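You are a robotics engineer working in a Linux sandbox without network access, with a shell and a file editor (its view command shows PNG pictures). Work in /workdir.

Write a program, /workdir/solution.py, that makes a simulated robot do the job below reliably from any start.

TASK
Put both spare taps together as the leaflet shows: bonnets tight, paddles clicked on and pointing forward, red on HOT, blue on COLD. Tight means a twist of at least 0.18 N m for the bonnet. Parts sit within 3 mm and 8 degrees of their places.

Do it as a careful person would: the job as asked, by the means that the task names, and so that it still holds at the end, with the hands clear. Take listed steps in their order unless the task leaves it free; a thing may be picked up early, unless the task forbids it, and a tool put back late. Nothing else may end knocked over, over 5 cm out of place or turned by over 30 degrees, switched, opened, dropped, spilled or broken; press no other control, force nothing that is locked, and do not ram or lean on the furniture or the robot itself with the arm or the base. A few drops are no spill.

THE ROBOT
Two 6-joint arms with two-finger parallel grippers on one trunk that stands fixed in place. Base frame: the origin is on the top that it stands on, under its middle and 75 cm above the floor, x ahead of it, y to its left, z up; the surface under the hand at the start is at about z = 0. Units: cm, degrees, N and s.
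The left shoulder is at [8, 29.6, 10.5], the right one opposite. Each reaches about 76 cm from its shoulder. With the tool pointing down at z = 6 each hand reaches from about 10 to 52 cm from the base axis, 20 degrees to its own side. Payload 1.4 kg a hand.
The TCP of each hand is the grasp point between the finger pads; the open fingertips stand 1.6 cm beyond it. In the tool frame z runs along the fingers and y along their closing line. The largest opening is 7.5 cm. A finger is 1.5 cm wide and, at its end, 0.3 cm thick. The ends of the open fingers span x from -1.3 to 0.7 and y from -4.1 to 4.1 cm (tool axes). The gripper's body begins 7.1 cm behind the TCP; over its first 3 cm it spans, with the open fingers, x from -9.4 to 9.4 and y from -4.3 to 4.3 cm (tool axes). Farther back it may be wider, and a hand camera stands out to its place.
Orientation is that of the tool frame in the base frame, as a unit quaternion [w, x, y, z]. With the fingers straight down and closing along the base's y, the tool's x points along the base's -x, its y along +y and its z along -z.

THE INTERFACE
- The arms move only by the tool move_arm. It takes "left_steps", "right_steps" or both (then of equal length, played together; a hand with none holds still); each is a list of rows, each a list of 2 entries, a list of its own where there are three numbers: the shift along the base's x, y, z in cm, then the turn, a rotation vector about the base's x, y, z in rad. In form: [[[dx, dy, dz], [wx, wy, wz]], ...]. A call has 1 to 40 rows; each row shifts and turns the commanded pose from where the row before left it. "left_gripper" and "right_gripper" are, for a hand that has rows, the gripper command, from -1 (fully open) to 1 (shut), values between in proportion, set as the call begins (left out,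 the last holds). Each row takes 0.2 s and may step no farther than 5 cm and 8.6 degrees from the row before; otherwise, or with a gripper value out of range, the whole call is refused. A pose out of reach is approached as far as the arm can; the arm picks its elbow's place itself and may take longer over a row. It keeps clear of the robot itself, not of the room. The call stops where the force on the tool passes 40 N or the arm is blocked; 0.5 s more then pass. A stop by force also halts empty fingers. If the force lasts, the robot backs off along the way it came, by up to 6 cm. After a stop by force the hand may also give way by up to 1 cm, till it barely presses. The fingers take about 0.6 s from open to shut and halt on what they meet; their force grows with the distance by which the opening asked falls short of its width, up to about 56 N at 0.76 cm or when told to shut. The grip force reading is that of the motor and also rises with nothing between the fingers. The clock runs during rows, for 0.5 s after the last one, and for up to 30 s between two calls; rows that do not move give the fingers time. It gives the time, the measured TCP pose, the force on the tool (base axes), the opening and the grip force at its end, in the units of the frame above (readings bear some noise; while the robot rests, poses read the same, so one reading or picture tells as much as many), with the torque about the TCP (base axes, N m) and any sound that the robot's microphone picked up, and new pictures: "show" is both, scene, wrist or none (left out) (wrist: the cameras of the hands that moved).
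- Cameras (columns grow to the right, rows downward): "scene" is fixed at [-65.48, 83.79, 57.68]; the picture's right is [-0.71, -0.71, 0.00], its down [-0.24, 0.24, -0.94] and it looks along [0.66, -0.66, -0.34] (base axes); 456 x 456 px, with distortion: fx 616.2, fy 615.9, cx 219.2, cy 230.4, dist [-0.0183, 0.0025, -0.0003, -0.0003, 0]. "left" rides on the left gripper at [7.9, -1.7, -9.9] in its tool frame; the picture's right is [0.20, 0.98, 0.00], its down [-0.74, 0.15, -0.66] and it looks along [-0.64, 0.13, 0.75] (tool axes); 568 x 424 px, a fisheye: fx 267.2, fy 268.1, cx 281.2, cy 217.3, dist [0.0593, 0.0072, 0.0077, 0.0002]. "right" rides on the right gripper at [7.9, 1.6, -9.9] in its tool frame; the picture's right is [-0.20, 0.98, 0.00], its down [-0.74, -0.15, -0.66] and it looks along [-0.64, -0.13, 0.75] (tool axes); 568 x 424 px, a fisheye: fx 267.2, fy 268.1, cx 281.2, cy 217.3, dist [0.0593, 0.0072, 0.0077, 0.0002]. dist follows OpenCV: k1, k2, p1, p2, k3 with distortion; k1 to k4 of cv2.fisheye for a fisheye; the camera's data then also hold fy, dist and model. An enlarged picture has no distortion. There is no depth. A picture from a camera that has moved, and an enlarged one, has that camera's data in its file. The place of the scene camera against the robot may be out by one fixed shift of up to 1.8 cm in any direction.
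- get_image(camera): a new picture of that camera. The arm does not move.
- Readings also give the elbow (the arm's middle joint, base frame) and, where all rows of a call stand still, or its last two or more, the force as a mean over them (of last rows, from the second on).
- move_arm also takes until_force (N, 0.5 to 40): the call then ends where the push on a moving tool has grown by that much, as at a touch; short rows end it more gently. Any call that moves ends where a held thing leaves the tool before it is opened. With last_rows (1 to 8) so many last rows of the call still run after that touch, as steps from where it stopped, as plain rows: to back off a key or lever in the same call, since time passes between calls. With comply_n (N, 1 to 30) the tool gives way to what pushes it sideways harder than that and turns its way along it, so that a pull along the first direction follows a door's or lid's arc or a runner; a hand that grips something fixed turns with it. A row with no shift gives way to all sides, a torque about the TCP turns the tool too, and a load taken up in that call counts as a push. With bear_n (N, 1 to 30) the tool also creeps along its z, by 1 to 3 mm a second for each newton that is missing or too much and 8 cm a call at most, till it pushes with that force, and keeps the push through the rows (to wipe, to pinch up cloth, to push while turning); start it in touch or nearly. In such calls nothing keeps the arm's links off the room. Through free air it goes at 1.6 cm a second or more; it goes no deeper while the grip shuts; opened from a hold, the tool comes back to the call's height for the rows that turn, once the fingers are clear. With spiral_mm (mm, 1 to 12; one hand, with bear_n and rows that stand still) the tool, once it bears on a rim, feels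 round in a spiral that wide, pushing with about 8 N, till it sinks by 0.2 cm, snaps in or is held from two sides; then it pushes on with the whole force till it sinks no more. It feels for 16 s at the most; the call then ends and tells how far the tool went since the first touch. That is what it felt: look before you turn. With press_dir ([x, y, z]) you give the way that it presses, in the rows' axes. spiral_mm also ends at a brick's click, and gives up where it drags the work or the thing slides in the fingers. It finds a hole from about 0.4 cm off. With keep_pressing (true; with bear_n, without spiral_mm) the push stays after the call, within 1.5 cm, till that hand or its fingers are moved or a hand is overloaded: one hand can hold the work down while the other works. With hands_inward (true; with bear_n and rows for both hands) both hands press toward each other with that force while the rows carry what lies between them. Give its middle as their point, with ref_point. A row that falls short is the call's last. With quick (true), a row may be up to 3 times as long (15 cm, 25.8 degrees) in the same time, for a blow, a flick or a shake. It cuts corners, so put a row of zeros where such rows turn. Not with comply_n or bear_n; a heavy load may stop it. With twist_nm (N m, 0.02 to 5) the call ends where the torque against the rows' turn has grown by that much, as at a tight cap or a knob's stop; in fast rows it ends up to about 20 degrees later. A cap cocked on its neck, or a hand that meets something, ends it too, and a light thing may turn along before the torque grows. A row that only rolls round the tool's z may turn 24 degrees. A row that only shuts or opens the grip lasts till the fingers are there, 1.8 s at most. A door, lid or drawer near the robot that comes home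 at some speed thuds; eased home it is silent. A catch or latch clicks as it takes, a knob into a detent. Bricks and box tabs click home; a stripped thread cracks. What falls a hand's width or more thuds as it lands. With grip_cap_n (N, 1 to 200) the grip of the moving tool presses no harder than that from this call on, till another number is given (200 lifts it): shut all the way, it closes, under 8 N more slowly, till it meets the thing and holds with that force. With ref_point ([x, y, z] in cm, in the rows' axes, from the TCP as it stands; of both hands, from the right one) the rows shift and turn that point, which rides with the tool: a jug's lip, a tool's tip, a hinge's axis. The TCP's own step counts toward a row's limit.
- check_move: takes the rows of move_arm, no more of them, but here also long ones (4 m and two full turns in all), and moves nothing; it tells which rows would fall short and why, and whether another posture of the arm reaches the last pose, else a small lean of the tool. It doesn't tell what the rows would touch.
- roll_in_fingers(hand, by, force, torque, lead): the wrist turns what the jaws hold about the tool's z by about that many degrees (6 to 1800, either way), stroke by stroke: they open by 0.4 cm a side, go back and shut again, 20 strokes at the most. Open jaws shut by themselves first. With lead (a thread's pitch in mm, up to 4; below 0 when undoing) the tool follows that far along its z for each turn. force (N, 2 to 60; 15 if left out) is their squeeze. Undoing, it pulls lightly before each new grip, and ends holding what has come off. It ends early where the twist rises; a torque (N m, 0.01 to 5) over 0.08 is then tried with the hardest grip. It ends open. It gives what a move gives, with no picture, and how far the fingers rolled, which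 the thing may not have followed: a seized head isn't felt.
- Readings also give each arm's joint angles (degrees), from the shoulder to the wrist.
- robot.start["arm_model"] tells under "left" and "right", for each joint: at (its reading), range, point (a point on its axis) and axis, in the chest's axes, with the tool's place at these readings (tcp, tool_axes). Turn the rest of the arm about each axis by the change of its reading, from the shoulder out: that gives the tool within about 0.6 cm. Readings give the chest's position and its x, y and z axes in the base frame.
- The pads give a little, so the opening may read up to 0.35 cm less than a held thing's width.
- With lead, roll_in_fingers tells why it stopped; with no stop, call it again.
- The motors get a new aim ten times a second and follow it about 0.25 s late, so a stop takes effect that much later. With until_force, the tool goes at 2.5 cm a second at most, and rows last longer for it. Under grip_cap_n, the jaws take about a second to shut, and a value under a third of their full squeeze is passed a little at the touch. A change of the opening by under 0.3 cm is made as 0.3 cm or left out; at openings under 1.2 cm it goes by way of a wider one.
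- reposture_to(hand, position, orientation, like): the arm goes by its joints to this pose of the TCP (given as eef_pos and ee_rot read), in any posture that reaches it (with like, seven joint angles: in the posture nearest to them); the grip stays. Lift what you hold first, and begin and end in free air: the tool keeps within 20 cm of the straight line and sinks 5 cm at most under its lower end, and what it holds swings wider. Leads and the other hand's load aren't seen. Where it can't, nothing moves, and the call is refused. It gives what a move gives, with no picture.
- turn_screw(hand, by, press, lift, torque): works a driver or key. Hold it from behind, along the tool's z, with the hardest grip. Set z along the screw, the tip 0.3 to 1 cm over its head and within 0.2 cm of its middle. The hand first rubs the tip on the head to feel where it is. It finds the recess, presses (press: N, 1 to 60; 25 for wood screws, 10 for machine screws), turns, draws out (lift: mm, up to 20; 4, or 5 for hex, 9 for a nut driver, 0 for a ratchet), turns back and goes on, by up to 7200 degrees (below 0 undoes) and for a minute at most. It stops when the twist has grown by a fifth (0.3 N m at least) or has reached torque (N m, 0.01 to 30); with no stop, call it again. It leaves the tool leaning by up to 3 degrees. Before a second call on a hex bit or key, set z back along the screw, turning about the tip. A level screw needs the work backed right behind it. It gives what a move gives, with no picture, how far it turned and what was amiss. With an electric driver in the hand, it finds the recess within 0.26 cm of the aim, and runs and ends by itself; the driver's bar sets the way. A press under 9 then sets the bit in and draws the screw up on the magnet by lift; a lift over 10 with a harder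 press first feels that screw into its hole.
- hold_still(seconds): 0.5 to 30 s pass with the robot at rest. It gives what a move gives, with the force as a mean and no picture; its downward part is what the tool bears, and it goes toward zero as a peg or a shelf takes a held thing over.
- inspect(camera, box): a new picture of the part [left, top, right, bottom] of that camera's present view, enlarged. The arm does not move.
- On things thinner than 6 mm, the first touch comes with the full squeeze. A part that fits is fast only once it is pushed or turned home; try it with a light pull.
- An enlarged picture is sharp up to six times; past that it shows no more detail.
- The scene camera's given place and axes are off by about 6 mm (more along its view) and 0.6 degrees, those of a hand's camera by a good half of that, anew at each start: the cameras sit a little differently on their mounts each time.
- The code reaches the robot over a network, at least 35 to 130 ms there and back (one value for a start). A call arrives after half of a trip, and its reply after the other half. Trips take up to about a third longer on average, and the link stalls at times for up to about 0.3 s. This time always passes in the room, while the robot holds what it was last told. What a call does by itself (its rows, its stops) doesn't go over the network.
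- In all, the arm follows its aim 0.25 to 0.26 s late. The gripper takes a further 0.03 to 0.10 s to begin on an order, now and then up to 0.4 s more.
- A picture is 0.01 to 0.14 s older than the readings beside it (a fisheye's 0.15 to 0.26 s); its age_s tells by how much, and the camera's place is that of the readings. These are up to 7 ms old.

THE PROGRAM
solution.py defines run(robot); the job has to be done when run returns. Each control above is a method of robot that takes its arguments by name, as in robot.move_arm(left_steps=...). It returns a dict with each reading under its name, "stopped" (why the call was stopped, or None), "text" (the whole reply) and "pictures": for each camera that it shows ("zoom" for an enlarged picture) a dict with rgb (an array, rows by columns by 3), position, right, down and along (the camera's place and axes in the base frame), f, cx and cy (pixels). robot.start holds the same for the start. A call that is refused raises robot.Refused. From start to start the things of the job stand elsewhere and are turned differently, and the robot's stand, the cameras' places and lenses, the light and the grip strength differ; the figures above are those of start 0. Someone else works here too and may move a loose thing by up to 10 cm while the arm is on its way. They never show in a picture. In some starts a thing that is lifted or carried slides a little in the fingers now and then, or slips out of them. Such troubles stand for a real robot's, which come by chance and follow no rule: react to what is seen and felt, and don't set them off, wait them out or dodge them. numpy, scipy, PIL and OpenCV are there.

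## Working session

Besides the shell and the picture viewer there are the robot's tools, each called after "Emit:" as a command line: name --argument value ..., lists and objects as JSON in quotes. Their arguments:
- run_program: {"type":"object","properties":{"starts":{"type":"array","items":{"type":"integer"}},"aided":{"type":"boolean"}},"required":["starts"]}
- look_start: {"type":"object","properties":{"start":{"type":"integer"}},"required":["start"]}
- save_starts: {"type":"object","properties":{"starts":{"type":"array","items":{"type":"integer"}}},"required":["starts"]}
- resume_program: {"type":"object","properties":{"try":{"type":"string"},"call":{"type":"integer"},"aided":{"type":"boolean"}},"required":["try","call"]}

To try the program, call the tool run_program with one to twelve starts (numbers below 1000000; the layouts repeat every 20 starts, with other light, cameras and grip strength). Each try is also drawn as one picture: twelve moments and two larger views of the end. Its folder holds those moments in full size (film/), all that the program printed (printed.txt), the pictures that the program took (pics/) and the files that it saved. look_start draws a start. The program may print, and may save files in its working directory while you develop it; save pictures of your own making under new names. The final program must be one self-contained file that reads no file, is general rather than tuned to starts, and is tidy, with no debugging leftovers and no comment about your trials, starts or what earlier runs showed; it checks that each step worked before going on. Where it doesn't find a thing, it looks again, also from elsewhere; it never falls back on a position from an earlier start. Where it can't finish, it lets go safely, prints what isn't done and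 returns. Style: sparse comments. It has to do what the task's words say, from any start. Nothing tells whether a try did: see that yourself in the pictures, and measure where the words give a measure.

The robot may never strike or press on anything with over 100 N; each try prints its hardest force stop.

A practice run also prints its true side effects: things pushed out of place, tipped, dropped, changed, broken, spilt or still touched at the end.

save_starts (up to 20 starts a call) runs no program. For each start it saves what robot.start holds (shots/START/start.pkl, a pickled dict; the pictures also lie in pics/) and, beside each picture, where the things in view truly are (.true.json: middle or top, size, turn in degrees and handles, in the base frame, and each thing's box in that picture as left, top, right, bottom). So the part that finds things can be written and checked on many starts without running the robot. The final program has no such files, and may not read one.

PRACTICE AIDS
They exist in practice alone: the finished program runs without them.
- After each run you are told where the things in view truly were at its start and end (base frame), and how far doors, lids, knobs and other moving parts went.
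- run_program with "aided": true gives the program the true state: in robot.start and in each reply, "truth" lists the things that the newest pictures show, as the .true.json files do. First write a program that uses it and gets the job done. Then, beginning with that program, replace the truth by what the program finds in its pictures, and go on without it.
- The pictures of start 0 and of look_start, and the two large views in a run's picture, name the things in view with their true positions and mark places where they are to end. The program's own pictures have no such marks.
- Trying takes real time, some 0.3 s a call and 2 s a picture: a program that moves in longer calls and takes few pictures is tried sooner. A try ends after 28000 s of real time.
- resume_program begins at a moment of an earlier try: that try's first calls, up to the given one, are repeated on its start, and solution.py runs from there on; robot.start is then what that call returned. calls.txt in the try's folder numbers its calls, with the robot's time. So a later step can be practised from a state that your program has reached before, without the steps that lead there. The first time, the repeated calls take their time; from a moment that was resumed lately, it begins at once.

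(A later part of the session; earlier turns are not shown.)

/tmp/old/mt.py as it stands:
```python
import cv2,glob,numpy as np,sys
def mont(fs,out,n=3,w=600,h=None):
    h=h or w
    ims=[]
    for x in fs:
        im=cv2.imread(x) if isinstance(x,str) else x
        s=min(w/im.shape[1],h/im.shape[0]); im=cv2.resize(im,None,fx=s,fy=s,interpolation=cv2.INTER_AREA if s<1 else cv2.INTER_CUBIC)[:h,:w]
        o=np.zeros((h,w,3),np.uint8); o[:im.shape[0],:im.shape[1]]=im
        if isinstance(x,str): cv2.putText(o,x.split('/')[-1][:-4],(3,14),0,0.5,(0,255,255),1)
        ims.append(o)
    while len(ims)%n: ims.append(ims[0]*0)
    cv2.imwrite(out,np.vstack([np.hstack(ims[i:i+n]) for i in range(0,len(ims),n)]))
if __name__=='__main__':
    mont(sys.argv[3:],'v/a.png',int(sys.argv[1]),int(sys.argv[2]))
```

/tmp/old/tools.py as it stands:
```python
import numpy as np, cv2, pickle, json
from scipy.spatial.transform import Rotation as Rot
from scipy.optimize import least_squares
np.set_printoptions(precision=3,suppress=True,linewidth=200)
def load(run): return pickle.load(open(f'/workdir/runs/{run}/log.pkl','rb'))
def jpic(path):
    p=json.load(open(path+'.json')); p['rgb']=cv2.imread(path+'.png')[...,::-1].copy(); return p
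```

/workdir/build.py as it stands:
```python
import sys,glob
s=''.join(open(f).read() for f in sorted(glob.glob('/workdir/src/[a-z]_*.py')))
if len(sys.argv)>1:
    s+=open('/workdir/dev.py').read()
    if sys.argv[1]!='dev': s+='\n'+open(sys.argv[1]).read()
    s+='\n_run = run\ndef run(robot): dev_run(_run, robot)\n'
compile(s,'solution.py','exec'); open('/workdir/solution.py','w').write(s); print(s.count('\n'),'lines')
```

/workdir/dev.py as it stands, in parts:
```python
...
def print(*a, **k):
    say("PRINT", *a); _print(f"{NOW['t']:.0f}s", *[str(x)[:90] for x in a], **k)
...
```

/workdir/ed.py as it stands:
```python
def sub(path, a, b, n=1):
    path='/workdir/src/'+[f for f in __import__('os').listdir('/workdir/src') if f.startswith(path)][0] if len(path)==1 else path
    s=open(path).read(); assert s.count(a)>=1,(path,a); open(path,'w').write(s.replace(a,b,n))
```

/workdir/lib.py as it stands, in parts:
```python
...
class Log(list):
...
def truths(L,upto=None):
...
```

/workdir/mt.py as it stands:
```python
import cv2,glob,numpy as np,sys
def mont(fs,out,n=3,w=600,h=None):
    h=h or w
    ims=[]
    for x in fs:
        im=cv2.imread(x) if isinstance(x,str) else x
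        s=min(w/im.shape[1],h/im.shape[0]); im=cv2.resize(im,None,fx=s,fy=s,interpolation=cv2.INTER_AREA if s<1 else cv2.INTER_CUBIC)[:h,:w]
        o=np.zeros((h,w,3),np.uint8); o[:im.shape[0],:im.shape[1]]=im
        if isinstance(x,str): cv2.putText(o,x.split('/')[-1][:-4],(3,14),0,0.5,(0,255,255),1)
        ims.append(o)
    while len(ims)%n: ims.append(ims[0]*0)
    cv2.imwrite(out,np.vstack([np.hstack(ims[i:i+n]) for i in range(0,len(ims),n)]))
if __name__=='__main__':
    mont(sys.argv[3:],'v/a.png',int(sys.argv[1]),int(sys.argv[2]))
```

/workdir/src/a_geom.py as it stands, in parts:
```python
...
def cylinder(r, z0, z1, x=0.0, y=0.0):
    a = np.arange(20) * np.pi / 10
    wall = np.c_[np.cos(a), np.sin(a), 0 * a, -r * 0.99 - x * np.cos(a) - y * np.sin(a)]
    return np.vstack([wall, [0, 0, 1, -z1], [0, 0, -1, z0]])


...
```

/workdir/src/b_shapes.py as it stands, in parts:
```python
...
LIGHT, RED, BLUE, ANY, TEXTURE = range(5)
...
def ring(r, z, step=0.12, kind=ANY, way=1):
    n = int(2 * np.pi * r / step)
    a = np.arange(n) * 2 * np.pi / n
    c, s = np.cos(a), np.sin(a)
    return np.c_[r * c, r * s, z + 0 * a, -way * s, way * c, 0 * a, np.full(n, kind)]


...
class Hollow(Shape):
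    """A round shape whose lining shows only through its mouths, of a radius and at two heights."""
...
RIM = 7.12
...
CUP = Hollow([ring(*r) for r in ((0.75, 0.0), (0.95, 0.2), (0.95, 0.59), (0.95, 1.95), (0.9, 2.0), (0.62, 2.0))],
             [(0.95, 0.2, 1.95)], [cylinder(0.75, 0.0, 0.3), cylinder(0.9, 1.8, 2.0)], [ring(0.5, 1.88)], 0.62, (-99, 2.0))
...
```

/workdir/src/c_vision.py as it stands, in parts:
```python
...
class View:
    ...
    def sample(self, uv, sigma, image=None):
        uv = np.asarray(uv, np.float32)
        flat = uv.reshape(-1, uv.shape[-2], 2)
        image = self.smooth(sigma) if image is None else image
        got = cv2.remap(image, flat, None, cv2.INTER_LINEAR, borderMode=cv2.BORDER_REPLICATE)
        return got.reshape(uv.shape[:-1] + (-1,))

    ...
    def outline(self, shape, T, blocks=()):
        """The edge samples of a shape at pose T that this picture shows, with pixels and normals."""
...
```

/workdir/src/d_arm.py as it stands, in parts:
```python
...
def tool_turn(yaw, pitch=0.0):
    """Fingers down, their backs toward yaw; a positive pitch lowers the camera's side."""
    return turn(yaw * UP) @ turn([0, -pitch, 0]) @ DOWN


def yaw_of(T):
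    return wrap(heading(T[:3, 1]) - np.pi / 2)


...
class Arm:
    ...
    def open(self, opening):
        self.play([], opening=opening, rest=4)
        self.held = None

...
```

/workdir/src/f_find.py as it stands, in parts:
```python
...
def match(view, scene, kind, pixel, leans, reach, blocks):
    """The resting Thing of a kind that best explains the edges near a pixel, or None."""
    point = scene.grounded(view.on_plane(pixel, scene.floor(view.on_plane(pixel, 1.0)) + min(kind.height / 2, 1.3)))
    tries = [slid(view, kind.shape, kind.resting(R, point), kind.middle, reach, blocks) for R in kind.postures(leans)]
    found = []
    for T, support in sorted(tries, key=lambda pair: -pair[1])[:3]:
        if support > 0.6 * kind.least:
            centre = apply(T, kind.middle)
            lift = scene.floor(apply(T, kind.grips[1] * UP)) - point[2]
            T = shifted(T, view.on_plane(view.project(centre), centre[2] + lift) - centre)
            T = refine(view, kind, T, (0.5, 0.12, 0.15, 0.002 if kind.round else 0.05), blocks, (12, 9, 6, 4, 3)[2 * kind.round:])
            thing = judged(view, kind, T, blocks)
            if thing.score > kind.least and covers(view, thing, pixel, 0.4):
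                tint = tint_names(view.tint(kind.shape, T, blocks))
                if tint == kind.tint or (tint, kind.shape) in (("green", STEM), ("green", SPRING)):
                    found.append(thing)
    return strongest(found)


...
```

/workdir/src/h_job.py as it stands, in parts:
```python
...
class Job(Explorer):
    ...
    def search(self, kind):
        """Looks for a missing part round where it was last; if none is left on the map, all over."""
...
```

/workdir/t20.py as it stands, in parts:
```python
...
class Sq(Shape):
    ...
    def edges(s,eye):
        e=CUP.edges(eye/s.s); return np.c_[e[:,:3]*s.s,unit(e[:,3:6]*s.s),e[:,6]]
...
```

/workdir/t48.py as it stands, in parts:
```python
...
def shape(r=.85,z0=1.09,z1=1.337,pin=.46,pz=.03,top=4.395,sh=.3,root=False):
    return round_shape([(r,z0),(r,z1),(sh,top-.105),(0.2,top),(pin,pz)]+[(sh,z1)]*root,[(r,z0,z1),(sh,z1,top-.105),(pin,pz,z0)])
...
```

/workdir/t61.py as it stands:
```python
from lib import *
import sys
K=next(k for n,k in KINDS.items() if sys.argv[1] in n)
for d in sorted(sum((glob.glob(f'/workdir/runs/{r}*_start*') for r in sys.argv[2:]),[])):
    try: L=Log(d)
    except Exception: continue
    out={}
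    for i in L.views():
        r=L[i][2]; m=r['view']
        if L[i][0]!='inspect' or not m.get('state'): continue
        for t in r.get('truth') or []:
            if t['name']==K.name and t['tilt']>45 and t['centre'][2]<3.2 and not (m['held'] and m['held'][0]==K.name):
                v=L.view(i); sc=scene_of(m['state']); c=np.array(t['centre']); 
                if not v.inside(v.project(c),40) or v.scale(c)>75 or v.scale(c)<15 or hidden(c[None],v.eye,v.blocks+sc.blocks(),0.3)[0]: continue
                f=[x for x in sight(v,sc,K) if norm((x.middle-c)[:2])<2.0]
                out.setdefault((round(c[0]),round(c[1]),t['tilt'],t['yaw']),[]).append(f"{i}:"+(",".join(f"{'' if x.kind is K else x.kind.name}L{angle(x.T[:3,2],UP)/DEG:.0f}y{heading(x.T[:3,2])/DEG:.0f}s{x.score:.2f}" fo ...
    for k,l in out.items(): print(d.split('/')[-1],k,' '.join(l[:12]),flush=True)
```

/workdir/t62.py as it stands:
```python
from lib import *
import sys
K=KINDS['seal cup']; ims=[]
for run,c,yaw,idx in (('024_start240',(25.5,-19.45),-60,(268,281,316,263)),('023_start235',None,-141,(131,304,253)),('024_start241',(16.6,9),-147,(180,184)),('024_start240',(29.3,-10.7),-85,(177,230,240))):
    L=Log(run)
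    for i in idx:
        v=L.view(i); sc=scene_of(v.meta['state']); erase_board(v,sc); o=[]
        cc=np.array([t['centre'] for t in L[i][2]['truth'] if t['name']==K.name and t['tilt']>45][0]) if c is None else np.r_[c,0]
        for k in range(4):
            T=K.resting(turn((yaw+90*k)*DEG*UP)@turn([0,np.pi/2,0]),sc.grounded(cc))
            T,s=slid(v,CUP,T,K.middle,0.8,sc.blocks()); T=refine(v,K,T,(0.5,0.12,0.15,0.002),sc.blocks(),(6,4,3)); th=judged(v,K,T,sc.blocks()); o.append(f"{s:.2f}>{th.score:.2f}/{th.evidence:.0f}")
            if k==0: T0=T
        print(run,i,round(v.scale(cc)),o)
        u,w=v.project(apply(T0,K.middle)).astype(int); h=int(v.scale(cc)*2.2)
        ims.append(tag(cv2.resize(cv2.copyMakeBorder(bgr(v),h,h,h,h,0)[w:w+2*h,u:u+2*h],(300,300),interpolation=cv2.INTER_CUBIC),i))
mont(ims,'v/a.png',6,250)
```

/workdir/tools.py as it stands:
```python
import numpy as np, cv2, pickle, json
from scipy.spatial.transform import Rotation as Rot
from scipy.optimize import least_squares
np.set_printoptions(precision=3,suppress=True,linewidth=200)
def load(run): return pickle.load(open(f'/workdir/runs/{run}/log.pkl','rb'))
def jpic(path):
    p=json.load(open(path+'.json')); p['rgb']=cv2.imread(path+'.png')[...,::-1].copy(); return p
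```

View /workdir/v/a.png

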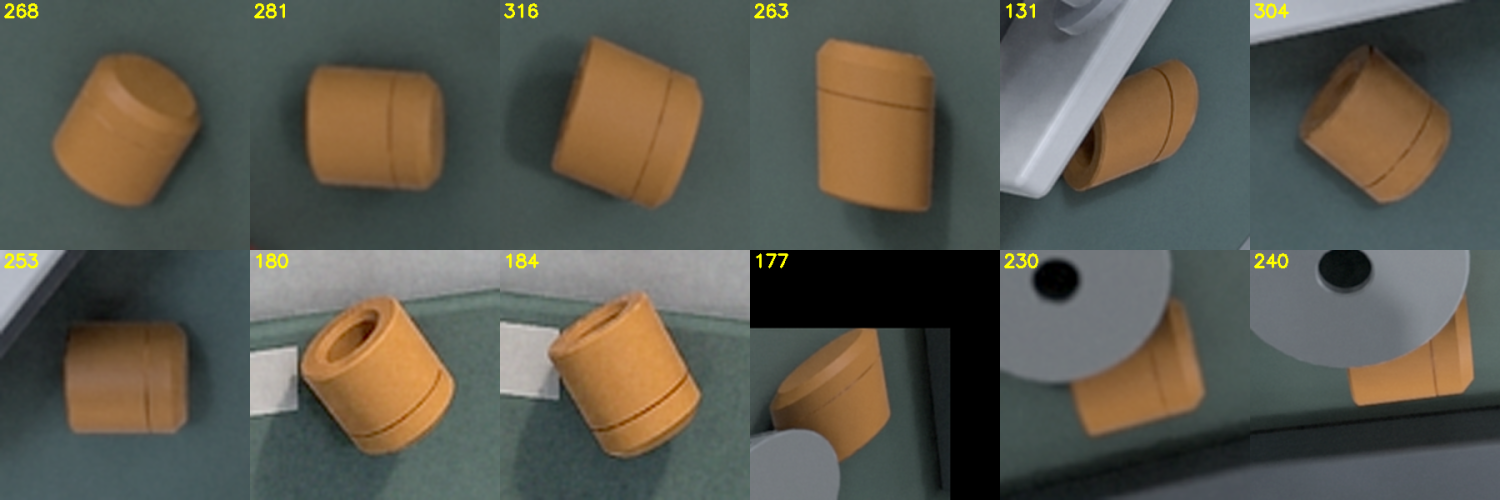

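```bash
cd /workdir && python3 - <<'E'
from ed import sub
sub('c','''        _, uv, n = self.outline(shape, T, blocks)
        if len(uv) < 12:
            return np.zeros(1)
        grain = self.sample(uv, sigma, self.grain(sigma, shape.wiry))
''','''        edges, uv, n = self.outline(shape, T, blocks)
        if len(uv) < 12:
            return np.zeros(1)
        grain, fine = self.sample(uv, 0, self.grain(sigma, shape.wiry)), edges[:, 6] == TEXTURE
        if fine.any() and not shape.wiry:
            grain[fine] = self.sample(uv[fine], 0, self.grain(1.0, True))
''')
sub('b','''CUP = Hollow([ring(*r) for r in ((0.75, 0.0), (0.95, 0.2), (0.95, 0.59), (0.95, 1.95), (0.9, 2.0), (0.62, 2.0))],''','''CUP = Hollow([ring(*r) for r in ((0.75, 0.0), (0.95, 0.2), (0.95, 0.62, 0.06, TEXTURE), (0.95, 1.95), (0.9, 2.0), (0.62, 2.0))],''')
E
timeout 500 python3 t62.py
```

```text
024_start240 268 20 ['0.54>0.64/26', '0.72>0.53/10', '0.57>0.56/21', '0.78>0.53/10']
024_start240 281 19 ['0.49>0.66/23', '0.55>0.45/4', '0.47>0.54/13', '0.64>0.50/12']
024_start240 316 24 ['0.72>0.82/43', '0.65>0.50/9', '0.51>0.51/11', '0.81>0.61/20']
024_start240 263 27 ['0.61>0.79/33', '0.73>0.52/14', '0.48>0.55/15', '0.78>0.52/11']
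023_start235 131 35 ['0.72>0.82/31', '0.59>0.46/3', '0.58>0.62/15', '0.59>0.59/14']
023_start235 304 21 ['0.53>0.69/34', '0.50>0.41/1', '0.41>0.47/7', '0.68>0.60/23']
023_start235 253 19 ['0.42>0.61/18', '0.43>0.35/-5', '0.45>0.51/8', '0.44>0.38/-2']
024_start241 180 19 ['0.53>0.67/35', '0.55>0.39/-1', '0.40>0.44/4', '0.72>0.49/8']
024_start241 184 19 ['0.49>0.67/32', '0.46>0.34/-6', '0.33>0.36/-4', '0.63>0.43/3']
024_start240 177 40 ['0.30>0.30/-6', '0.39>0.58/15', '0.44>0.28/-9', '0.36>0.35/-5']
024_start240 230 18 ['0.35>0.34/-9', '0.27>0.38/-1', '0.48>0.35/-5', '0.29>0.35/-4']
024_start240 240 44 ['0.23>0.13/-39', '0.39>0.47/6', '0.28>0.28/-12', '0.37>0.33/-5']
```

```bash
cd /workdir && python3 - <<'E'
from ed import sub
sub('f','''key=lambda pair: -pair[1])[:3]:
        if support > 0.6''','''key=lambda pair: -pair[1])[:14 if kind.shape is CUP else 3]:
        if support > 0.6''')
E
(timeout 560 python3 t61.py cup 021 022 023 024 > o1.txt 2>&1 &); timeout 560 python3 t13.py | cut -c1-130; sleep 45; cat o1.txt; cat t37.py t38.py t40.py | head -70
```

```text
20 seeds 0 t 12 seal 0.71/44 0.64/33; seal 0.84/63 0.82/62 0.87/70; valv 0.73/27 0.57/12 0.82/31; valv 0.69/23 0.68/14; spri 0.32/
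   FP 
23 seeds 0 t 14 seal 0.77/51 0.68/37 0.80/50; seal 0.85/65 0.69/42; valv 0.63/24; valv 0.87/39 0.84/35 0.80/30 0.85/39; spri 0.73/
   FP spring0.32/9L0
32 seeds 0 t 11 seal 0.88/70 0.84/63 0.80/50; seal 0.83/59 0.80/58 0.79/51; valv 0.85/37 0.86/36 0.85/34; valv 0.80/30 0.67/20 0.6
   FP 
34 seeds 0 t 13 seal 0.81/58 0.83/68 0.86/64; seal 0.66/26 0.80/57 0.84/65 0.79/60; valv 0.62/19e0.5 0.69/22 0.64/21; valv 0.80/32
   FP bonnet0.56/15L90
38 seeds 0 t 9 seal 0.77/50 0.75/31 0.75/47; seal 0.84/62 0.83/58; valv 0.74/30 0.82/33 0.81/32; valv 0.82/24 0.87/36 0.85/35; spr
   FP 
39 seeds 0 t 9 seal 0.68/37 0.84/61; seal 0.69/41 0.79/54; valv 0.81/39 0.78/20 0.79/34e0.7; valv 0.77/35 0.78/27 0.73/32; spri 0.
   FP 
023_start235 (36, -29, 90, 129.0) 131:L90y-141s0.82 143:L90y-141s0.80 203:L90y-142s0.77 208:L90y-141s0.81 253:L90y-142s0.61 255:L90y-141s0.70 304:L90y-141s0.69 350:L90y-141s0.78
024_start240 (29, -10, 90, -89.0) 142:L90y-78s0.59 177:L90y1s0.58 185:L90y-77s0.58 230:- 231:- 240:-
024_start240 (26, -19, 90, -150.0) 258:L90y-60s0.80 263:L90y-60s0.79 268:L90y-61s0.64 271:L90y-60s0.71 281:L90y-60s0.66 311:L90y-62s0.81 316:L90y-61s0.82 323:L90y-60s0.78 327:L90y-60s0.88
024_start241 (17, 9, 91, -178.0) 68:L90y-146s0.76 73:L90y-148s0.83 80:L90y-147s0.67 154:L90y-147s0.90 163:L90y-147s0.78 168:L90y-147s0.74 180:L90y-146s0.67 184:L90y-146s0.67 225:L90y-147s0.63 228:L90y-147s0.89 238:L90y-146s0.80 251:L90y-145s0.68
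024_start258 (37, 12, 90, -63.0) 218:L90y-156s0.65 221:L90y-154s0.83
from lib import *
import sys,types,time
np.set_printoptions(precision=1,suppress=True,linewidth=200)
def tr(L,i):
    t=L[i][2].get('truth') or []
    if isinstance(t,dict): t=sum((v['things'] if isinstance(v,dict) else v for v in t.values()),[])
    return t
E={}; t0=time.time()
for run in sys.argv[2:]:
  L=Log(run); TR=truths(L); hy=TR['tap holder'][0]['centre']; held=None; tap=None; prev=None
  for i in L.views():
    m=L[i][2]['view']; d=dict(m['drawn'])
    if not m['held']: held=None; tap=None; prev=(i,m,d); continue
    k=m['held'][0]; K=KINDS[k]
    if k not in d or len([1 for n,_ in m['drawn'] if n!='tap'])>1 or norm((inv(m['tool'])@d[k])[:3,3])>6: continue
    v=L.view(i); sc=scene_of(m['state']); lifted=held is not None; blocks=()
    if not lifted:
        H=m['held'][1].copy()
        if k in prev[2]: p=apply(inv(v.tool)@prev[2][k],K.middle)-apply(H,K.middle); H=shifted(H,p*[1,0,1])
        held=Thing(K,H)
    name='HOT' if (v.tool[1,3]>sc.holder[1,3]) else 'COLD'
    inmouth='tap' not in d and tap is not None and norm((d[k]-tap)[:2,3])<1
    if inmouth: blocks=sc.mouth(name,tap)
    arm=types.SimpleNamespace(pose=v.tool,held=held,opening=m['opening'])
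    ok=find_held(v,arm,lifted,blocks); T=v.tool@held.T; mid=apply(T,K.middle)
    if 'tap' in d:
        tap=find_tap(v,sc,name,shifted(d['tap'],-d['tap'][2,3]*UP),placed(T,K.shape.solids))
        if tap is None: print(run,i,'no tap'); continue
    elif not inmouth:
        tap=None
        if not ok: print(run,i,k,'not seen')
        continue
    c=min((x for x in tr(L,i) if x['name']==k),key=lambda x:norm(np.array(x['centre'])-mid),default=None)
    if c is None: continue
    ax=np.array([hy[0]-.215,hy[1]+5*(1 if name=='HOT' else -1),0])
    e=((mid-tap[:3,3])-(np.array(c['centre'])-ax))@tool_turn(yaw_of(v.tool))*10; tilt=angle(T[:3,2],UP)/DEG
    if not ok or sys.argv[1]=='v' or norm(e[:2])>2 or abs(tilt-c['tilt'])>3: print(run[-3:],i,k[-6:],'mouth' if inmouth else '',ok,'sc %.2f'%held.score,e,'tilt %.0f'%tilt,c['tilt'],flush=True)
    E.setdefault((k[-6:],inmouth),[]).append(np.r_[e,tap[2,3]*10])
for k,e in E.items(): print(k,len(e),np.mean(e,0),np.std(e,0))
print(time.time()-t0)
from lib import *
import sys,re,time
np.set_printoptions(precision=2,suppress=True,linewidth=200)
def tr(L,i):
    t=L[i][2].get('truth') or []
    if isinstance(t,dict): t=sum((v['things'] if isinstance(v,dict) else v for v in t.values()),[])
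    return t
order=list(KINDS.values())
for run in sys.argv[1:]:
  L=Log(run); TR=truths(L); hy=TR['tap holder'][0]['centre']; kind=None
  for l in open(L.dir+'/trace.txt'):
    m=re.search(r"insist fit \['(.*)'\]",l)
    if m: kind=KINDS[m[1]]
    m=re.search(r"on_tap (\d+)",l)
    if m:
        i=int(m[1]); v=L.view(i); meta=v.meta; sc=scene_of(meta['state']); name='HOT' if v.tool[1,3]>sc.holder[1,3] else 'COLD'
        tap=sc.tap(name); found=find_tap(v,sc,name,tap,placed(sc.seat(kind,name,kind.release),kind.shape.solids)); tap=found if found is not None and kind.round else tap
        t0=time.time(); s=find_on_tap(v,sc,kind,name,tap); dt=time.time()-t0
        ax=np.array([hy[0]-.215,hy[1]+5*(1 if name=='HOT' else -1),0])
        c=min((x for x in tr(L,i) if x['name']==kind.name),key=lambda x:norm((np.array(x['centre'])-ax)[:2]),default=None)
        if c and norm((np.array(c['centre'])-ax)[:2])>3: c=None
        print(run[-3:],i,kind.name[-6:],'tap' if found is not None else 'NOTAP', s and (s.middle-tap[:3,3],round(float(s.score),2),round(angle(s.T[:3,2],UP)/DEG), 'foot %.2f'%(inv(tap)@s.T)[2,3]),'true',c and (np.array(c['centre'])-ax,c['tilt']),'%.1fs'%dt,flush=True)
    m=re.search(r"bonnet (\d+) (\w+) moved .* height (.*)",l)
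    if m:
        i=int(m[1]); v=L.view(i); sc=scene_of(v.meta['state']); name=m[2]; ax=np.array([hy[0]-.215,hy[1]+5*(1 if name=='HOT' else -1),0])
        c=min((x for x in tr(L,i) if x['name']=='bonnet'),key=lambda x:norm((np.array(x['centre'])-ax)[:2]),default=None)
        try: tap,h=find_bonnet(v,name,sc.tap(name)); print('   bonnet',i,'h %.2f old %s true %.2f'%(h,m[3],c['centre'][2]-1.3),(tap[:3,3]-dict(v.meta['drawn'])['tap'][:3,3])*10)
        except Trouble as e: print('   ',i,e)
from lib import *
import sys,re,time
```

```bash
cd /workdir && cp t37.py t38.py /tmp/old/ && for d in /tmp/old /workdir; do sed -e "s/    if k not in d or/    if 'cup' not in k or k not in d or/" t37.py > $d/t37c.py; sed -e "s/^    if m:$/    if m and 'cup' in kind.name:/" t38.py > $d/t38c.py; done; R="024_start235 024_start239 024_start240 024_start241 024_start242 024_start252 024_start254 024_start258 023_start225 023_start228"; (cd /tmp/old; timeout 500 python3 t37c.py q $R > /workdir/o1.txt 2>&1; timeout 200 python3 t38c.py $R >> /workdir/o1.txt 2>&1 ) & (timeout 500 python3 t37c.py q $R > o2.txt 2>&1;  timeout 200 python3 t38c.py $R >> o2.txt 2>&1); wait; echo OLD; cut -c1-150 o1.txt; echo NEW; cut -c1-150 o2.txt
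```

```text
OLD
024_start235 92 seal cup not seen
024_start240 75 seal cup not seen
024_start240 80 seal cup not seen
024_start240 247 seal cup not seen
024_start240 252 seal cup not seen
024_start240 373 seal cup not seen
024_start240 378 seal cup not seen
024_start242 78 seal cup not seen
024_start242 113 seal cup not seen
024_start242 118 seal cup not seen
024_start242 161 seal cup not seen
024_start258 151 seal cup not seen
024_start258 156 seal cup not seen
024_start258 189 seal cup not seen
024_start258 194 seal cup not seen
024_start258 227 seal cup not seen
024_start258 232 seal cup not seen
023_start225 80 seal cup not seen
023_start225 85 seal cup not seen
023_start228 83 seal cup not seen
023_start228 144 seal cup not seen
023_start228 149 seal cup not seen
('al cup', False) 119 [-0.1 -0.  -0.7 -0.2] [0.3 0.3 0.4 0.2]
('al cup', np.True_) 35 [-0.3  0.  -0.7 -0.1] [0.6 0.7 0.6 0.3]
50.73314070701599
235 84 al cup tap (array([0.21, 0.13, 7.44]), 0.9, 19, 'foot 6.44') true (array([0.11, 0.1 , 7.4 ]), 19) 1.1s
235 123 al cup tap (array([-0.01,  0.03,  5.74]), 0.87, 0, 'foot 4.69') true (array([0.02, 0.  , 5.7 ]), 0) 0.1s
235 159 al cup tap (array([0.28, 0.02, 7.44]), 0.89, 25, 'foot 6.49') true (array([0.21, 0.  , 7.4 ]), 26) 1.1s
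235 193 al cup tap (array([-0.23,  0.05,  6.32]), 0.8, 1, 'foot 5.27') true (array([0.02, 0.1 , 5.7 ]), 0) 0.1s
239 70 al cup tap (array([-0.02, -0.05,  5.9 ]), 0.86, 1, 'foot 4.85') true (array([0.02, 0.  , 5.7 ]), 0) 0.1s
239 94 al cup tap (array([ 0.  , -0.06,  5.81]), 0.88, 1, 'foot 4.76') true (array([ 0.02, -0.1 ,  5.7 ]), 0) 0.1s
240 71 al cup tap (array([-0.11,  0.1 ,  7.8 ]), 0.74, 19, 'foot 6.80') true (array([ 0.11, -0.1 ,  7.3 ]), 17) 1.0s
240 105 al cup tap (array([ 0.02, -0.01,  5.79]), 0.85, 0, 'foot 4.74') true (array([0.02, 0.  , 5.7 ]), 0) 0.1s
240 124 al cup tap None true None 0.9s
240 237 al cup tap None true None 0.9s
240 369 al cup tap (array([0.01, 0.32, 7.39]), 0.81, 24, 'foot 6.43') true (array([0.02, 0.2 , 7.4 ]), 24) 1.0s
240 407 al cup tap (array([-0.01,  0.04,  5.73]), 0.9, 0, 'foot 4.67') true (array([0.02, 0.  , 5.7 ]), 0) 0.1s
241 113 al cup tap (array([0.21, 0.12, 7.4 ]), 0.88, 20, 'foot 6.41') true (array([0.11, 0.1 , 7.4 ]), 20) 1.0s
241 148 al cup tap (array([-0.01,  0.03,  5.77]), 0.82, 0, 'foot 4.72') true (array([0.02, 0.  , 5.7 ]), 0) 0.1s
241 222 al cup tap None true None 1.0s
241 290 al cup tap None true None 0.9s
241 379 al cup tap (array([-0.01, -0.01,  5.73]), 0.76, 0, 'foot 4.67') true (array([-0.09,  0.  ,  5.7 ]), 0) 0.1s
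242 74 al cup tap (array([0.2 , 0.13, 7.45]), 0.82, 21, 'foot 6.47') true (array([0.11, 0.1 , 7.4 ]), 21) 1.0s
242 109 al cup tap (array([0.19, 0.17, 7.36]), 0.84, 20, 'foot 6.37') true (array([0.11, 0.1 , 7.4 ]), 20) 1.0s
242 152 al cup tap (array([0.25, 0.1 , 7.44]), 0.84, 26, 'foot 6.49') true (array([0.21, 0.1 , 7.4 ]), 27) 1.0s
242 189 al cup tap (array([ 0.02, -0.03,  5.73]), 0.82, 0, 'foot 4.68') true (array([0.02, 0.  , 5.7 ]), 0) 0.1s
242 210 al cup tap (array([0.02, 0.02, 5.73]), 0.84, 0, 'foot 4.67') true (array([0.02, 0.  , 5.7 ]), 0) 0.1s
252 72 al cup tap (array([0.  , 0.03, 5.73]), 0.85, 0, 'foot 4.67') true (array([0.02, 0.  , 5.7 ]), 0) 0.1s
252 101 al cup tap (array([0.03, 0.06, 5.72]), 0.81, 0, 'foot 4.67') true (array([0.02, 0.  , 5.7 ]), 0) 0.1s
254 85 al cup tap (array([ 0.04, -0.07,  5.73]), 0.87, 0, 'foot 4.68') true (array([ 0.02, -0.1 ,  5.7 ]), 0) 0.1s
254 123 al cup tap (array([-0.  ,  0.06,  5.78]), 0.87, 0, 'foot 4.72') true (array([0.02, 0.1 , 5.7 ]), 0) 0.1s
258 115 al cup tap (array([-0.2 ,  0.03,  6.27]), 0.74, 1, 'foot 5.22') true (array([0.02, 0.  , 5.7 ]), 0) 0.1s
258 147 al cup tap (array([ 0.16, -0.21,  7.32]), 0.86, 19, 'foot 6.33') true (array([ 0.11, -0.1 ,  7.3 ]), 20) 1.0s
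258 185 al cup tap (array([ 0.14, -0.18,  7.48]), 0.87, 20, 'foot 6.49') true (array([ 0.11, -0.1 ,  7.4 ]), 20) 1.0s
258 214 al cup tap None true None 0.9s
258 281 al cup tap (array([-0.19,  0.09,  6.28]), 0.79, 2, 'foot 5.23') true (array([0.02, 0.  , 5.7 ]), 0) 0.1s
225 76 al cup tap (array([ 0.22, -0.17,  7.36]), 0.88, 22, 'foot 6.39') true (array([ 0.11, -0.1 ,  7.4 ]), 23) 1.0s
225 111 al cup tap (array([0.03, 0.03, 5.74]), 0.89, 0, 'foot 4.69') true (array([0.02, 0.  , 5.7 ]), 0) 0.1s
225 146 al cup tap (array([0.01, 0.05, 5.73]), 0.87, 0, 'foot 4.68') true (array([0.02, 0.  , 5.7 ]), 0) 0.1s
228 75 al cup tap (array([0.24, 0.15, 7.41]), 0.8, 25, 'foot 6.46') true (array([0.11, 0.1 , 7.4 ]), 26) 1.0s
228 111 al cup tap (array([-0.01,  0.02,  5.77]), 0.79, 0, 'foot 4.72') true (array([0.02, 0.  , 5.7 ]), 0) 0.1s
228 141 al cup tap (array([0.14, 0.19, 7.43]), 0.82, 20, 'foot 6.44') true (array([0.11, 0.1 , 7.4 ]), 20) 1.0s
228 203 al cup tap (array([-0.06, -0.06,  5.99]), 0.79, 2, 'foot 4.94') true (array([0.02, 0.  , 5.7 ]), 0) 0.1s
NEW
024_start235 92 seal cup not seen
024_start240 75 seal cup not seen
024_start240 80 seal cup not seen
240 102 al cup mouth True sc 0.76 [ 2.  -0.4 -1.9] tilt 1 1
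024_start240 247 seal cup not seen
024_start240 252 seal cup not seen
024_start240 378 seal cup not seen
024_start242 118 seal cup not seen
024_start258 151 seal cup not seen
024_start258 156 seal cup not seen
024_start258 189 seal cup not seen
024_start258 194 seal cup not seen
024_start258 227 seal cup not seen
024_start258 232 seal cup not seen
023_start225 85 seal cup not seen
023_start228 144 seal cup not seen
023_start228 149 seal cup not seen
228 200 al cup mouth True sc 0.70 [ 1.9  2.  -1.2] tilt 1 1
('al cup', False) 119 [ 0.5  0.1 -0.5 -0.2] [0.4 0.3 0.5 0.2]
('al cup', np.True_) 35 [ 0.6  0.1 -0.8 -0.1] [0.6 0.7 0.7 0.3]
58.59025239944458
235 84 al cup tap (array([0.13, 0.09, 7.44]), 0.89, 19, 'foot 6.49') true (array([0.11, 0.1 , 7.4 ]), 19) 1.2s
235 123 al cup tap (array([-0.04,  0.02,  5.7 ]), 0.87, 0, 'foot 4.70') true (array([0.02, 0.  , 5.7 ]), 0) 0.2s
235 159 al cup tap (array([0.16, 0.03, 7.48]), 0.9, 26, 'foot 6.58') true (array([0.21, 0.  , 7.4 ]), 26) 1.2s
235 193 al cup tap (array([-0.14,  0.1 ,  5.99]), 0.84, 2, 'foot 4.99') true (array([0.02, 0.1 , 5.7 ]), 0) 0.2s
239 70 al cup tap (array([-0.17, -0.14,  6.09]), 0.84, 2, 'foot 5.09') true (array([0.02, 0.  , 5.7 ]), 0) 0.2s
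239 94 al cup tap (array([-0.02, -0.08,  5.78]), 0.88, 1, 'foot 4.78') true (array([ 0.02, -0.1 ,  5.7 ]), 0) 0.2s
240 71 al cup tap (array([ 0.08, -0.09,  7.3 ]), 0.82, 17, 'foot 6.34') true (array([ 0.11, -0.1 ,  7.3 ]), 17) 1.1s
240 105 al cup tap (array([-0.01,  0.01,  5.75]), 0.84, 0, 'foot 4.75') true (array([0.02, 0.  , 5.7 ]), 0) 0.2s
240 124 al cup tap None true None 1.1s
240 237 al cup tap None true None 1.1s
240 369 al cup tap (array([-0.01,  0.08,  7.5 ]), 0.87, 24, 'foot 6.59') true (array([0.02, 0.2 , 7.4 ]), 24) 1.0s
240 407 al cup tap (array([-0.02,  0.01,  5.68]), 0.9, 1, 'foot 4.68') true (array([0.02, 0.  , 5.7 ]), 0) 0.2s
241 113 al cup tap (array([0.14, 0.08, 7.37]), 0.88, 20, 'foot 6.44') true (array([0.11, 0.1 , 7.4 ]), 20) 1.1s
241 148 al cup tap (array([-0.02,  0.02,  5.69]), 0.83, 0, 'foot 4.69') true (array([0.02, 0.  , 5.7 ]), 0) 0.2s
241 222 al cup tap None true None 1.1s
241 290 al cup tap None true None 1.1s
241 379 al cup tap (array([-0.06,  0.02,  5.72]), 0.76, 0, 'foot 4.72') true (array([-0.09,  0.  ,  5.7 ]), 0) 0.2s
242 74 al cup tap (array([0.13, 0.09, 7.43]), 0.82, 21, 'foot 6.50') true (array([0.11, 0.1 , 7.4 ]), 21) 1.1s
242 109 al cup tap (array([0.07, 0.1 , 7.42]), 0.84, 20, 'foot 6.49') true (array([0.11, 0.1 , 7.4 ]), 20) 1.1s
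242 152 al cup tap (array([0.17, 0.07, 7.41]), 0.86, 26, 'foot 6.52') true (array([0.21, 0.1 , 7.4 ]), 27) 1.1s
242 189 al cup tap (array([-0.01, -0.04,  5.69]), 0.82, 1, 'foot 4.69') true (array([0.02, 0.  , 5.7 ]), 0) 0.2s
242 210 al cup tap (array([-0.03, -0.02,  5.74]), 0.84, 1, 'foot 4.74') true (array([0.02, 0.  , 5.7 ]), 0) 0.2s
252 72 al cup tap (array([-0.03,  0.02,  5.68]), 0.84, 0, 'foot 4.68') true (array([0.02, 0.  , 5.7 ]), 0) 0.2s
252 101 al cup tap (array([-0.  ,  0.05,  5.68]), 0.81, 0, 'foot 4.68') true (array([0.02, 0.  , 5.7 ]), 0) 0.1s
254 85 al cup tap (array([-0.17, -0.07,  5.98]), 0.86, 2, 'foot 4.98') true (array([ 0.02, -0.1 ,  5.7 ]), 0) 0.1s
254 123 al cup tap (array([-0.01,  0.06,  5.7 ]), 0.87, 0, 'foot 4.70') true (array([0.02, 0.1 , 5.7 ]), 0) 0.2s
258 115 al cup tap (array([-0.2 , -0.  ,  6.15]), 0.74, 1, 'foot 5.15') true (array([0.02, 0.  , 5.7 ]), 0) 0.2s
258 147 al cup tap (array([ 0.05, -0.11,  7.42]), 0.85, 20, 'foot 6.48') true (array([ 0.11, -0.1 ,  7.3 ]), 20) 1.1s
258 185 al cup tap (array([ 0.09, -0.13,  7.45]), 0.86, 20, 'foot 6.51') true (array([ 0.11, -0.1 ,  7.4 ]), 20) 1.1s
258 214 al cup tap None true None 1.0s
258 281 al cup tap (array([0.04, 0.02, 5.74]), 0.82, 1, 'foot 4.74') true (array([0.02, 0.  , 5.7 ]), 0) 0.2s
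225 76 al cup tap (array([ 0.1 , -0.09,  7.43]), 0.89, 23, 'foot 6.51') true (array([ 0.11, -0.1 ,  7.4 ]), 23) 1.1s
225 111 al cup tap (array([0.  , 0.05, 5.7 ]), 0.89, 0, 'foot 4.70') true (array([0.02, 0.  , 5.7 ]), 0) 0.2s
225 146 al cup tap (array([-0.09,  0.03,  5.82]), 0.86, 1, 'foot 4.82') true (array([0.02, 0.  , 5.7 ]), 0) 0.2s
228 75 al cup tap (array([0.15, 0.1 , 7.43]), 0.8, 25, 'foot 6.53') true (array([0.11, 0.1 , 7.4 ]), 26) 1.1s
228 111 al cup tap (array([-0.02,  0.02,  5.69]), 0.8, 0, 'foot 4.69') true (array([0.02, 0.  , 5.7 ]), 0) 0.2s
228 141 al cup tap (array([0.07, 0.12, 7.45]), 0.82, 21, 'foot 6.51') true (array([0.11, 0.1 , 7.4 ]), 20) 1.1s
228 203 al cup tap (array([-0.07, -0.06,  5.91]), 0.79, 2, 'foot 4.91') true (array([0.02, 0.  , 5.7 ]), 0) 0.2s
```

```bash
cd /workdir && cat > t63.py <<'E'
from lib import *
import sys,re
np.set_printoptions(precision=1,suppress=True,linewidth=200)
for d in sorted(sum((glob.glob(f'/workdir/runs/{r}*_start*') for r in sys.argv[1:]),[])):
    try: L=Log(d)
    except Exception: continue
    lines=open(d+'/trace.txt').read().split('\n'); kind=None; ins=None
    for l in lines:
        m=re.search(r"insist fit \['(.*)'\]",l)
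        if m: kind=m[1]
        if kind!='seal cup': continue
        if ' insert ' in l: ins=dict(head=re.search(r"insert (\w).* yaw (\S+) pitch (\S+) (\w)",l).groups(),stops=0)
        if not ins: continue
        if 'stop/heard' in l: ins['stops']+=1
        m=re.search(r"lower left (\S+) z (\S+) F (.*)",l)
        if m: ins['low']=m.groups()
        m=re.search(r"held (\d+) \w+ \S+ open (\S+) mid \[(.*?)\]",l)
        if m: ins['held']=m.groups()
        m=re.search(r"on_tap \d+ (None|.*'lean', (\d+))",l)
        if m and 'low' in ins:
            i=int(ins['held'][0]); hy=truths(L,i+1).get('tap holder',[{}])[0].get('centre'); v=L[i][2]['view']
            c=min((x for x in L[i][2].get('truth') or [] if x['name']=='seal cup'),key=lambda x:-x['centre'][2],default=None)
            e=c and hy and ((np.array(c['centre'])-[hy[0]-.215,hy[1]+(5 if ins['head'][3]=='H' else -5),1])@tool_turn(yaw_of(v['tool']))*[10,10,-10],c['tilt'])
            print(d[-12:],i,'LEAN',m[2],ins['head'][2],'stops',ins['stops'],'left',ins['low'][0],'F',ins['low'][2],'open',ins['held'][1],'mid',ins['held'][2],e); ins=None
E
timeout 500 python3 t63.py 022 023 024 | sort -k4,4n | cut -c1-170
```

```text
023_start225 108 LEAN 0 -0 stops 0 left 0.06 F [1.1, -0.3, 0.5] open 1.52 mid -0.    0.    1.56 (array([-0.1,  0.1, 66. ]), 0)
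023_start225 143 LEAN 0 -1 stops 0 left 0.16 F [-0.3, -1.4, 0.4] open 1.40 mid 0.13 0.   1.47 (array([-0.1, -0. , 67. ]), 1)
023_start228 108 LEAN 0 -0 stops 0 left 0.20 F [0.3, -0.1, 0.0] open 1.40 mid -0.12 -0.02  1.68 (array([-0.1, -0.1, 68. ]), 1)
023_start229 68 LEAN 0 -0 stops 0 left 0.12 F [0.1, -0.4, 1.3] open 1.44 mid -0.01 -0.02  1.38 (array([-0.1, -0.1, 67. ]), 1)
023_start229 93 LEAN 0 -0 stops 0 left 0.13 F [0.7, 0.0, -0.6] open 1.63 mid  0.1  -0.02  1.19 (array([ 0.6,  0.6, 67. ]), 0)
023_start230 71 LEAN 0 -0 stops 0 left 0.22 F [-0.4, 0.7, 1.3] open 1.44 mid -0.02 -0.    1.49 (array([-0.1,  0.1, 68. ]), 0)
023_start233 67 LEAN 0 -0 stops 0 left 0.08 F [-0.3, 0.7, 3.3] open 1.56 mid -0.04 -0.02  1.69 (array([-0.1, -0.1, 67. ]), 3)
023_start235 106 LEAN 0 -0 stops 0 left 0.14 F [0.5, -0.1, -0.1] open 1.56 mid -0.08 -0.    1.59 (array([-0.1, -0.1, 67. ]), 0)
023_start236 113 LEAN 0 -0 stops 0 left 0.07 F [-0.1, -0.8, 1.1] open 1.54 mid -0.03 -0.    1.48 (array([ 0.6,  0.8, 66. ]), 0)
023_start236 207 LEAN 0 -1 stops 0 left 0.07 F [0.8, 0.4, -0.3] open 1.44 mid  0.02 -0.03  1.58 (array([-0.1, -0.1, 67. ]), 0)
023_start237 106 LEAN 0 -1 stops 0 left 0.15 F [1.0, 1.4, 0.4] open 1.52 mid  0.1  -0.    1.54 (array([-0.1, -0.1, 67. ]), 0)
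023_start237 131 LEAN 0 0 stops 1 left 0.22 F [-0.5, -0.7, -0.4] open 1.56 mid  0.02 -0.01  1.54 (array([-0.1, -0.1, 68. ]), 6)
024_start235 120 LEAN 0 -1 stops 1 left 0.16 F [-0.3, -0.5, -0.7] open 1.46 mid -0.01  0.01  1.58 (array([-0.1, -0.1, 67. ]), 0)
024_start240 102 LEAN 0 -1 stops 0 left 0.06 F [0.6, -1.0, 0.9] open 1.51 mid 0.   0.   1.67 (array([-0.1,  0.1, 66. ]), 1)
024_start240 404 LEAN 0 -0 stops 0 left -0.03 F [0.6, 1.7, 0.2] open 1.54 mid -0.1  -0.02  1.55 (array([ 1.1,  0.7, 66. ]), 0)
024_start241 145 LEAN 0 0 stops 0 left 0.00 F [0.3, 1.0, 0.7] open 1.43 mid -0.06 -0.02  1.53 (array([-0.9,  0.5, 66. ]), 0)
024_start241 376 LEAN 0 1 stops 0 left 0.06 F [0.3, 0.4, 0.3] open 1.56 mid 0.04 0.02 1.58 (array([ 0.6,  0.8, 67. ]), 0)
024_start242 186 LEAN 0 -0 stops 0 left 0.09 F [0.1, 0.0, 0.6] open 1.60 mid -0.19 -0.02  1.66 (array([ 0.5, -0.9, 67. ]), 0)
024_start242 207 LEAN 0 -0 stops 0 left -0.13 F [0.3, 1.0, -0.4] open 1.41 mid 0.17 0.01 1.58 (array([-0.1, -0.1, 64. ]), 0)
024_start252 69 LEAN 0 0 stops 0 left 0.23 F [0.9, 0.4, -0.9] open 1.61 mid  0.17 -0.01  1.65 (array([-0.1, -0.1, 69. ]), 0)
024_start252 98 LEAN 0 0 stops 0 left 0.13 F [0.6, 0.2, 0.5] open 1.57 mid -0.04 -0.01  1.57 (array([-0.6,  0.8, 67. ]), 0)
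024_start254 120 LEAN 0 -0 stops 0 left 0.05 F [-0.5, 0.6, 0.8] open 1.55 mid  0.01 -0.02  1.53 (array([ 0.3,  1.3, 66. ]), 1)
024_start254 82 LEAN 0 -0 stops 0 left 0.01 F [0.1, -0.5, -0.2] open 1.60 mid  0.02 -0.02  1.55 (array([-0.1, -0. , 65. ]), 0)
023_start230 134 LEAN 1 0 stops 0 left -0.06 F [-0.1, 1.2, 1.4] open 1.62 mid -0.1  -0.02  1.65 (array([-0.8, -0.9, 66. ]), 8)
023_start233 87 LEAN 1 0 stops 0 left 0.05 F [0.9, 2.4, 0.9] open 1.64 mid  0.01 -0.03  1.84 (array([ 0.7, -0.8, 67. ]), 0)
024_start235 190 LEAN 1 -1 stops 0 left 0.14 F [-0.3, -0.1, 0.9] open 1.55 mid 0.02 0.   1.57 (array([-0.2,  1. , 67. ]), 0)
024_start239 67 LEAN 1 -0 stops 0 left 0.15 F [-0.2, -0.6, 2.9] open 1.57 mid -0.05 -0.02  1.56 (array([ 1.3, -0.3, 68. ]), 1)
024_start239 91 LEAN 1 -1 stops 0 left -0.02 F [0.6, 1.9, 0.2] open 1.51 mid  0.01 -0.02  1.64 (array([ 0.7, -0.8, 66. ]), 0)
024_start258 112 LEAN 1 -1 stops 0 left 0.10 F [-0.5, 1.0, -0.1] open 1.56 mid -0.08  0.01  1.59 (array([-0.1,  0. , 67. ]), 0)
023_start228 200 LEAN 2 1 stops 0 left 0.20 F [-0.3, 1.0, 0.0] open 1.46 mid  0.11 -0.02  1.62 (array([-0.9, -0.7, 68. ]), 1)
024_start258 278 LEAN 2 -0 stops 0 left 0.14 F [0.0, 0.2, 0.9] open 1.49 mid 0.01 0.02 1.55 (array([-0.1,  0.1, 67. ]), 0)
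024_start235 81 LEAN 19 -0 stops 1 left 0.15 F [-0.5, 0.3, -0.4] open 1.60 mid -0.05 -0.01  1.55 (array([ 0.4, -0.9, 68. ]), 5)
024_start240 68 LEAN 19 -1 stops 1 left 0.19 F [-1.7, 0.9, -0.8] open 1.46 mid -0.06  0.01  1.44 (array([ 0.6, -0.6, 68. ]), 6)
024_start258 144 LEAN 19 -0 stops 0 left 0.18 F [1.1, -0.8, 1.7] open 1.46 mid 0.1  0.01 1.53 (array([ 1.3,  0. , 68. ]), 0)
023_start228 138 LEAN 20 0 stops 1 left 0.15 F [1.8, 1.6, 2.9] open 1.57 mid  0.02 -0.01  1.56 (array([ 0.7, -0.8, 68. ]), 0)
024_start241 110 LEAN 20 -0 stops 1 left 0.20 F [-0.8, -1.2, -0.1] open 1.56 mid -0.04 -0.01  1.45 (array([ 0.7,  0.5, 68. ]), 4)
024_start242 106 LEAN 20 -0 stops 1 left 0.19 F [1.2, 0.5, 0.8] open 1.41 mid -0.04 -0.02  1.48 (array([ 0.5, -0.9, 68. ]), 3)
024_start258 182 LEAN 20 -1 stops 1 left 0.19 F [0.4, 0.8, 0.9] open 1.46 mid 0.01 0.01 1.51 (array([ 0.6,  0.8, 68. ]), 5)
024_start242 71 LEAN 21 0 stops 1 left 0.16 F [0.4, -0.3, -0.1] open 1.48 mid -0.04 -0.02  1.62 (array([-0.1, -0.1, 68. ]), 4)
023_start225 73 LEAN 22 -0 stops 1 left 0.19 F [-0.1, 1.1, -0.1] open 1.56 mid -0.02  0.01  1.52 (array([ 1.3,  0.1, 68. ]), 1)
023_start236 78 LEAN 22 0 stops 1 left 0.21 F [-0.3, 0.9, -0.1] open 1.54 mid 0.   0.01 1.46 (array([ 0.6,  0.8, 68. ]), 5)
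023_start236 173 LEAN 23 -0 stops 0 left -0.01 F [1.9, 1.8, 2.0] open 1.63 mid -0.12 -0.03  1.71 (array([-0.1, -0.1, 67. ]), 9)
023_start230 99 LEAN 24 -1 stops 1 left 0.18 F [-1.1, -0.2, -0.9] open 1.57 mid -0.11 -0.01  1.62 (array([ 0.6,  0.6, 68. ]), 6)
024_start240 366 LEAN 24 15 stops 1 left 0.21 F [-0.6, -0.1, -0.7] open 1.57 mid  0.12 -0.01  1.49 (array([ 1. , -0.1, 68. ]), 5)
023_start228 72 LEAN 25 -1 stops 1 left 0.28 F [-0.4, -0.1, 0.0] open 1.40 mid -0.09 -0.02  1.5  (array([ 1.3, -0.3, 69. ]), 2)
024_start235 156 LEAN 25 -0 stops 1 left 0.24 F [0.0, 0.0, -0.6] open 1.46 mid 0.06 0.01 1.49 (array([ 0.8,  1.1, 68. ]), 5)
023_start236 140 LEAN 26 0 stops 1 left 0.26 F [-0.4, -0.3, -0.2] open 1.57 mid  0.   -0.01  1.49 (array([ 1.3, -0. , 69. ]), 6)
023_start237 72 LEAN 26 -0 stops 1 left 0.21 F [-0.9, 0.1, -0.4] open 1.64 mid -0.22 -0.01  1.6  (array([ 1.5,  1.1, 69. ]), 5)
024_start242 149 LEAN 26 -0 stops 2 left 0.23 F [0.7, -0.1, 0.9] open 1.41 mid  0.12 -0.02  1.53 (array([ 0.7,  0.5, 68. ]), 4)
```

```bash
cd /workdir && python3 - <<'E'
from ed import sub
sub('b','''CUP = Hollow([ring(*r) for r in ((0.75, 0.0), (0.95, 0.2), (0.95, 0.62, 0.06, TEXTURE), (0.95, 1.95), (0.9, 2.0), (0.62, 2.0))],
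             [(0.95, 0.2, 1.95)], [cylinder(0.75, 0.0, 0.3), cylinder(0.9, 1.8, 2.0)], [ring(0.5, 1.88)], 0.62, (-99, 2.0))''',
'''CUP = Hollow([ring(0.75, 0), ring(0.953, 0.2), ring(0.953, 0.62, 0.06, TEXTURE), ring(0.953, 1.95), ring(0.903, 2), ring(0.62, 2)],
             [(0.953, 0.2, 1.95)], [cylinder(0.75, 0, 0.3), cylinder(0.903, 1.8, 2)], [ring(0.5, 1.88)], 0.62, (-99, 2))''')
sub('e','(RIM, 7.5, 6.95, 6.6, 4.7)','(RIM, 7.5, 6.65, 6.2, 4.7)')
E
cat > t64.py <<'E'
import sys,re,glob,collections
C=collections.defaultdict(collections.Counter)
for d in sorted(sum((glob.glob(f'/workdir/runs/{r}*_start*') for r in sys.argv[1:]),[])):
    kind='start'
    for l in open(d+'/trace.txt'):
        m=re.search(r"insist (\w+) \[(?:'(.*)')?",l)
        if m: kind=(m[2] if m[1]=='fit' else m[1]).split()[-1]; C[kind]['n']+=1
        for k in (' insert ',' put_down ',' search ','  close '):
            if k in l: C[kind][k.strip()]+=1
        m=re.search(r"PRINT (.*); trying",l)
        if m: C[kind][re.sub(r'\d+|left |right |HOT |COLD |\[.*\]|red |blue |the |stopped in row','',m[1]).strip()[-38:]]+=1
        m=re.search(r"on_tap \d+ .*'lean', (\d+)",l)
        if m and int(m[1])>10: C[kind]['cocked']+=1
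for k,c in C.items(): print(k,dict(c))
E
python3 t64.py 023 024;  timeout 500 python3 t37c.py q 024_start235 024_start239 024_start240 024_start241 024_start242 024_start252 024_start254 024_start258 | tail -4
```

```text
calibrate {'n': 16}
g {'n': 16}
cup {'n': 32, 'close': 77, 'insert': 55, 'cocked': 18, 'put_down': 23, 'seal cup did not go onto tap': 2, '(hand): held thing tool': 5, 'search': 18, 'no way found to get part onto a tap': 12, 'no seal cup is to be had': 8, 'thing is in way of fingers at seal cup': 1, 'seal cup is not where it was': 5}
stem {'n': 30, 'close': 34, 'insert': 34, 'valve stem did not go onto tap': 3, 'arm finds no clear way': 3, 'put_down': 2, '(hand): held thing tool': 2, 'search': 2}
spring {'n': 30, 'close': 33, 'insert': 33, 'arm finds no clear way': 4, '(hand): held thing tool': 1, 'search': 1, 'put_down': 2, 'spring did not go onto tap': 2}
bonnet {'n': 30, 'close': 30, 'insert': 30, 'bonnet is not where it was': 1, 'search': 1}
screw {'n': 30, 'close': 213, 'bonnet is not tight yet': 1}
paddle {'n': 30, 'close': 47, 'insert': 31, 'search': 9, 'put_down': 17, 'paddle is not where it was': 1, 'arm fell short': 1, '(hand): held thing tool': 1, 'arm cannot reach': 3, 'no way found to get part onto a tap': 6, 'no paddle is to be had': 4, 'mething is in way of fingers at paddle': 6, 'arm finds no clear way': 1}
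leave {'n': 16}
024_start258 232 seal cup not seen
('al cup', False) 88 [ 0.3  0.  -0.2 -0.2] [0.3 0.3 0.4 0.2]
('al cup', np.True_) 26 [ 0.4  0.  -0.6 -0.2] [0.6 0.6 0.7 0.3]
42.79393196105957
```

```bash
cd /workdir && python3 build.py dev && python3 -m pyflakes solution.py 2>/dev/null | head; free -m | head -2; df -h . | tail -1
```

```text
2230 lines
               total        used        free      shared  buff/cache   available
Mem:            3984         373        3092          13         766        3611
/dev/vda        252G  9.0G   73G  11% /
```

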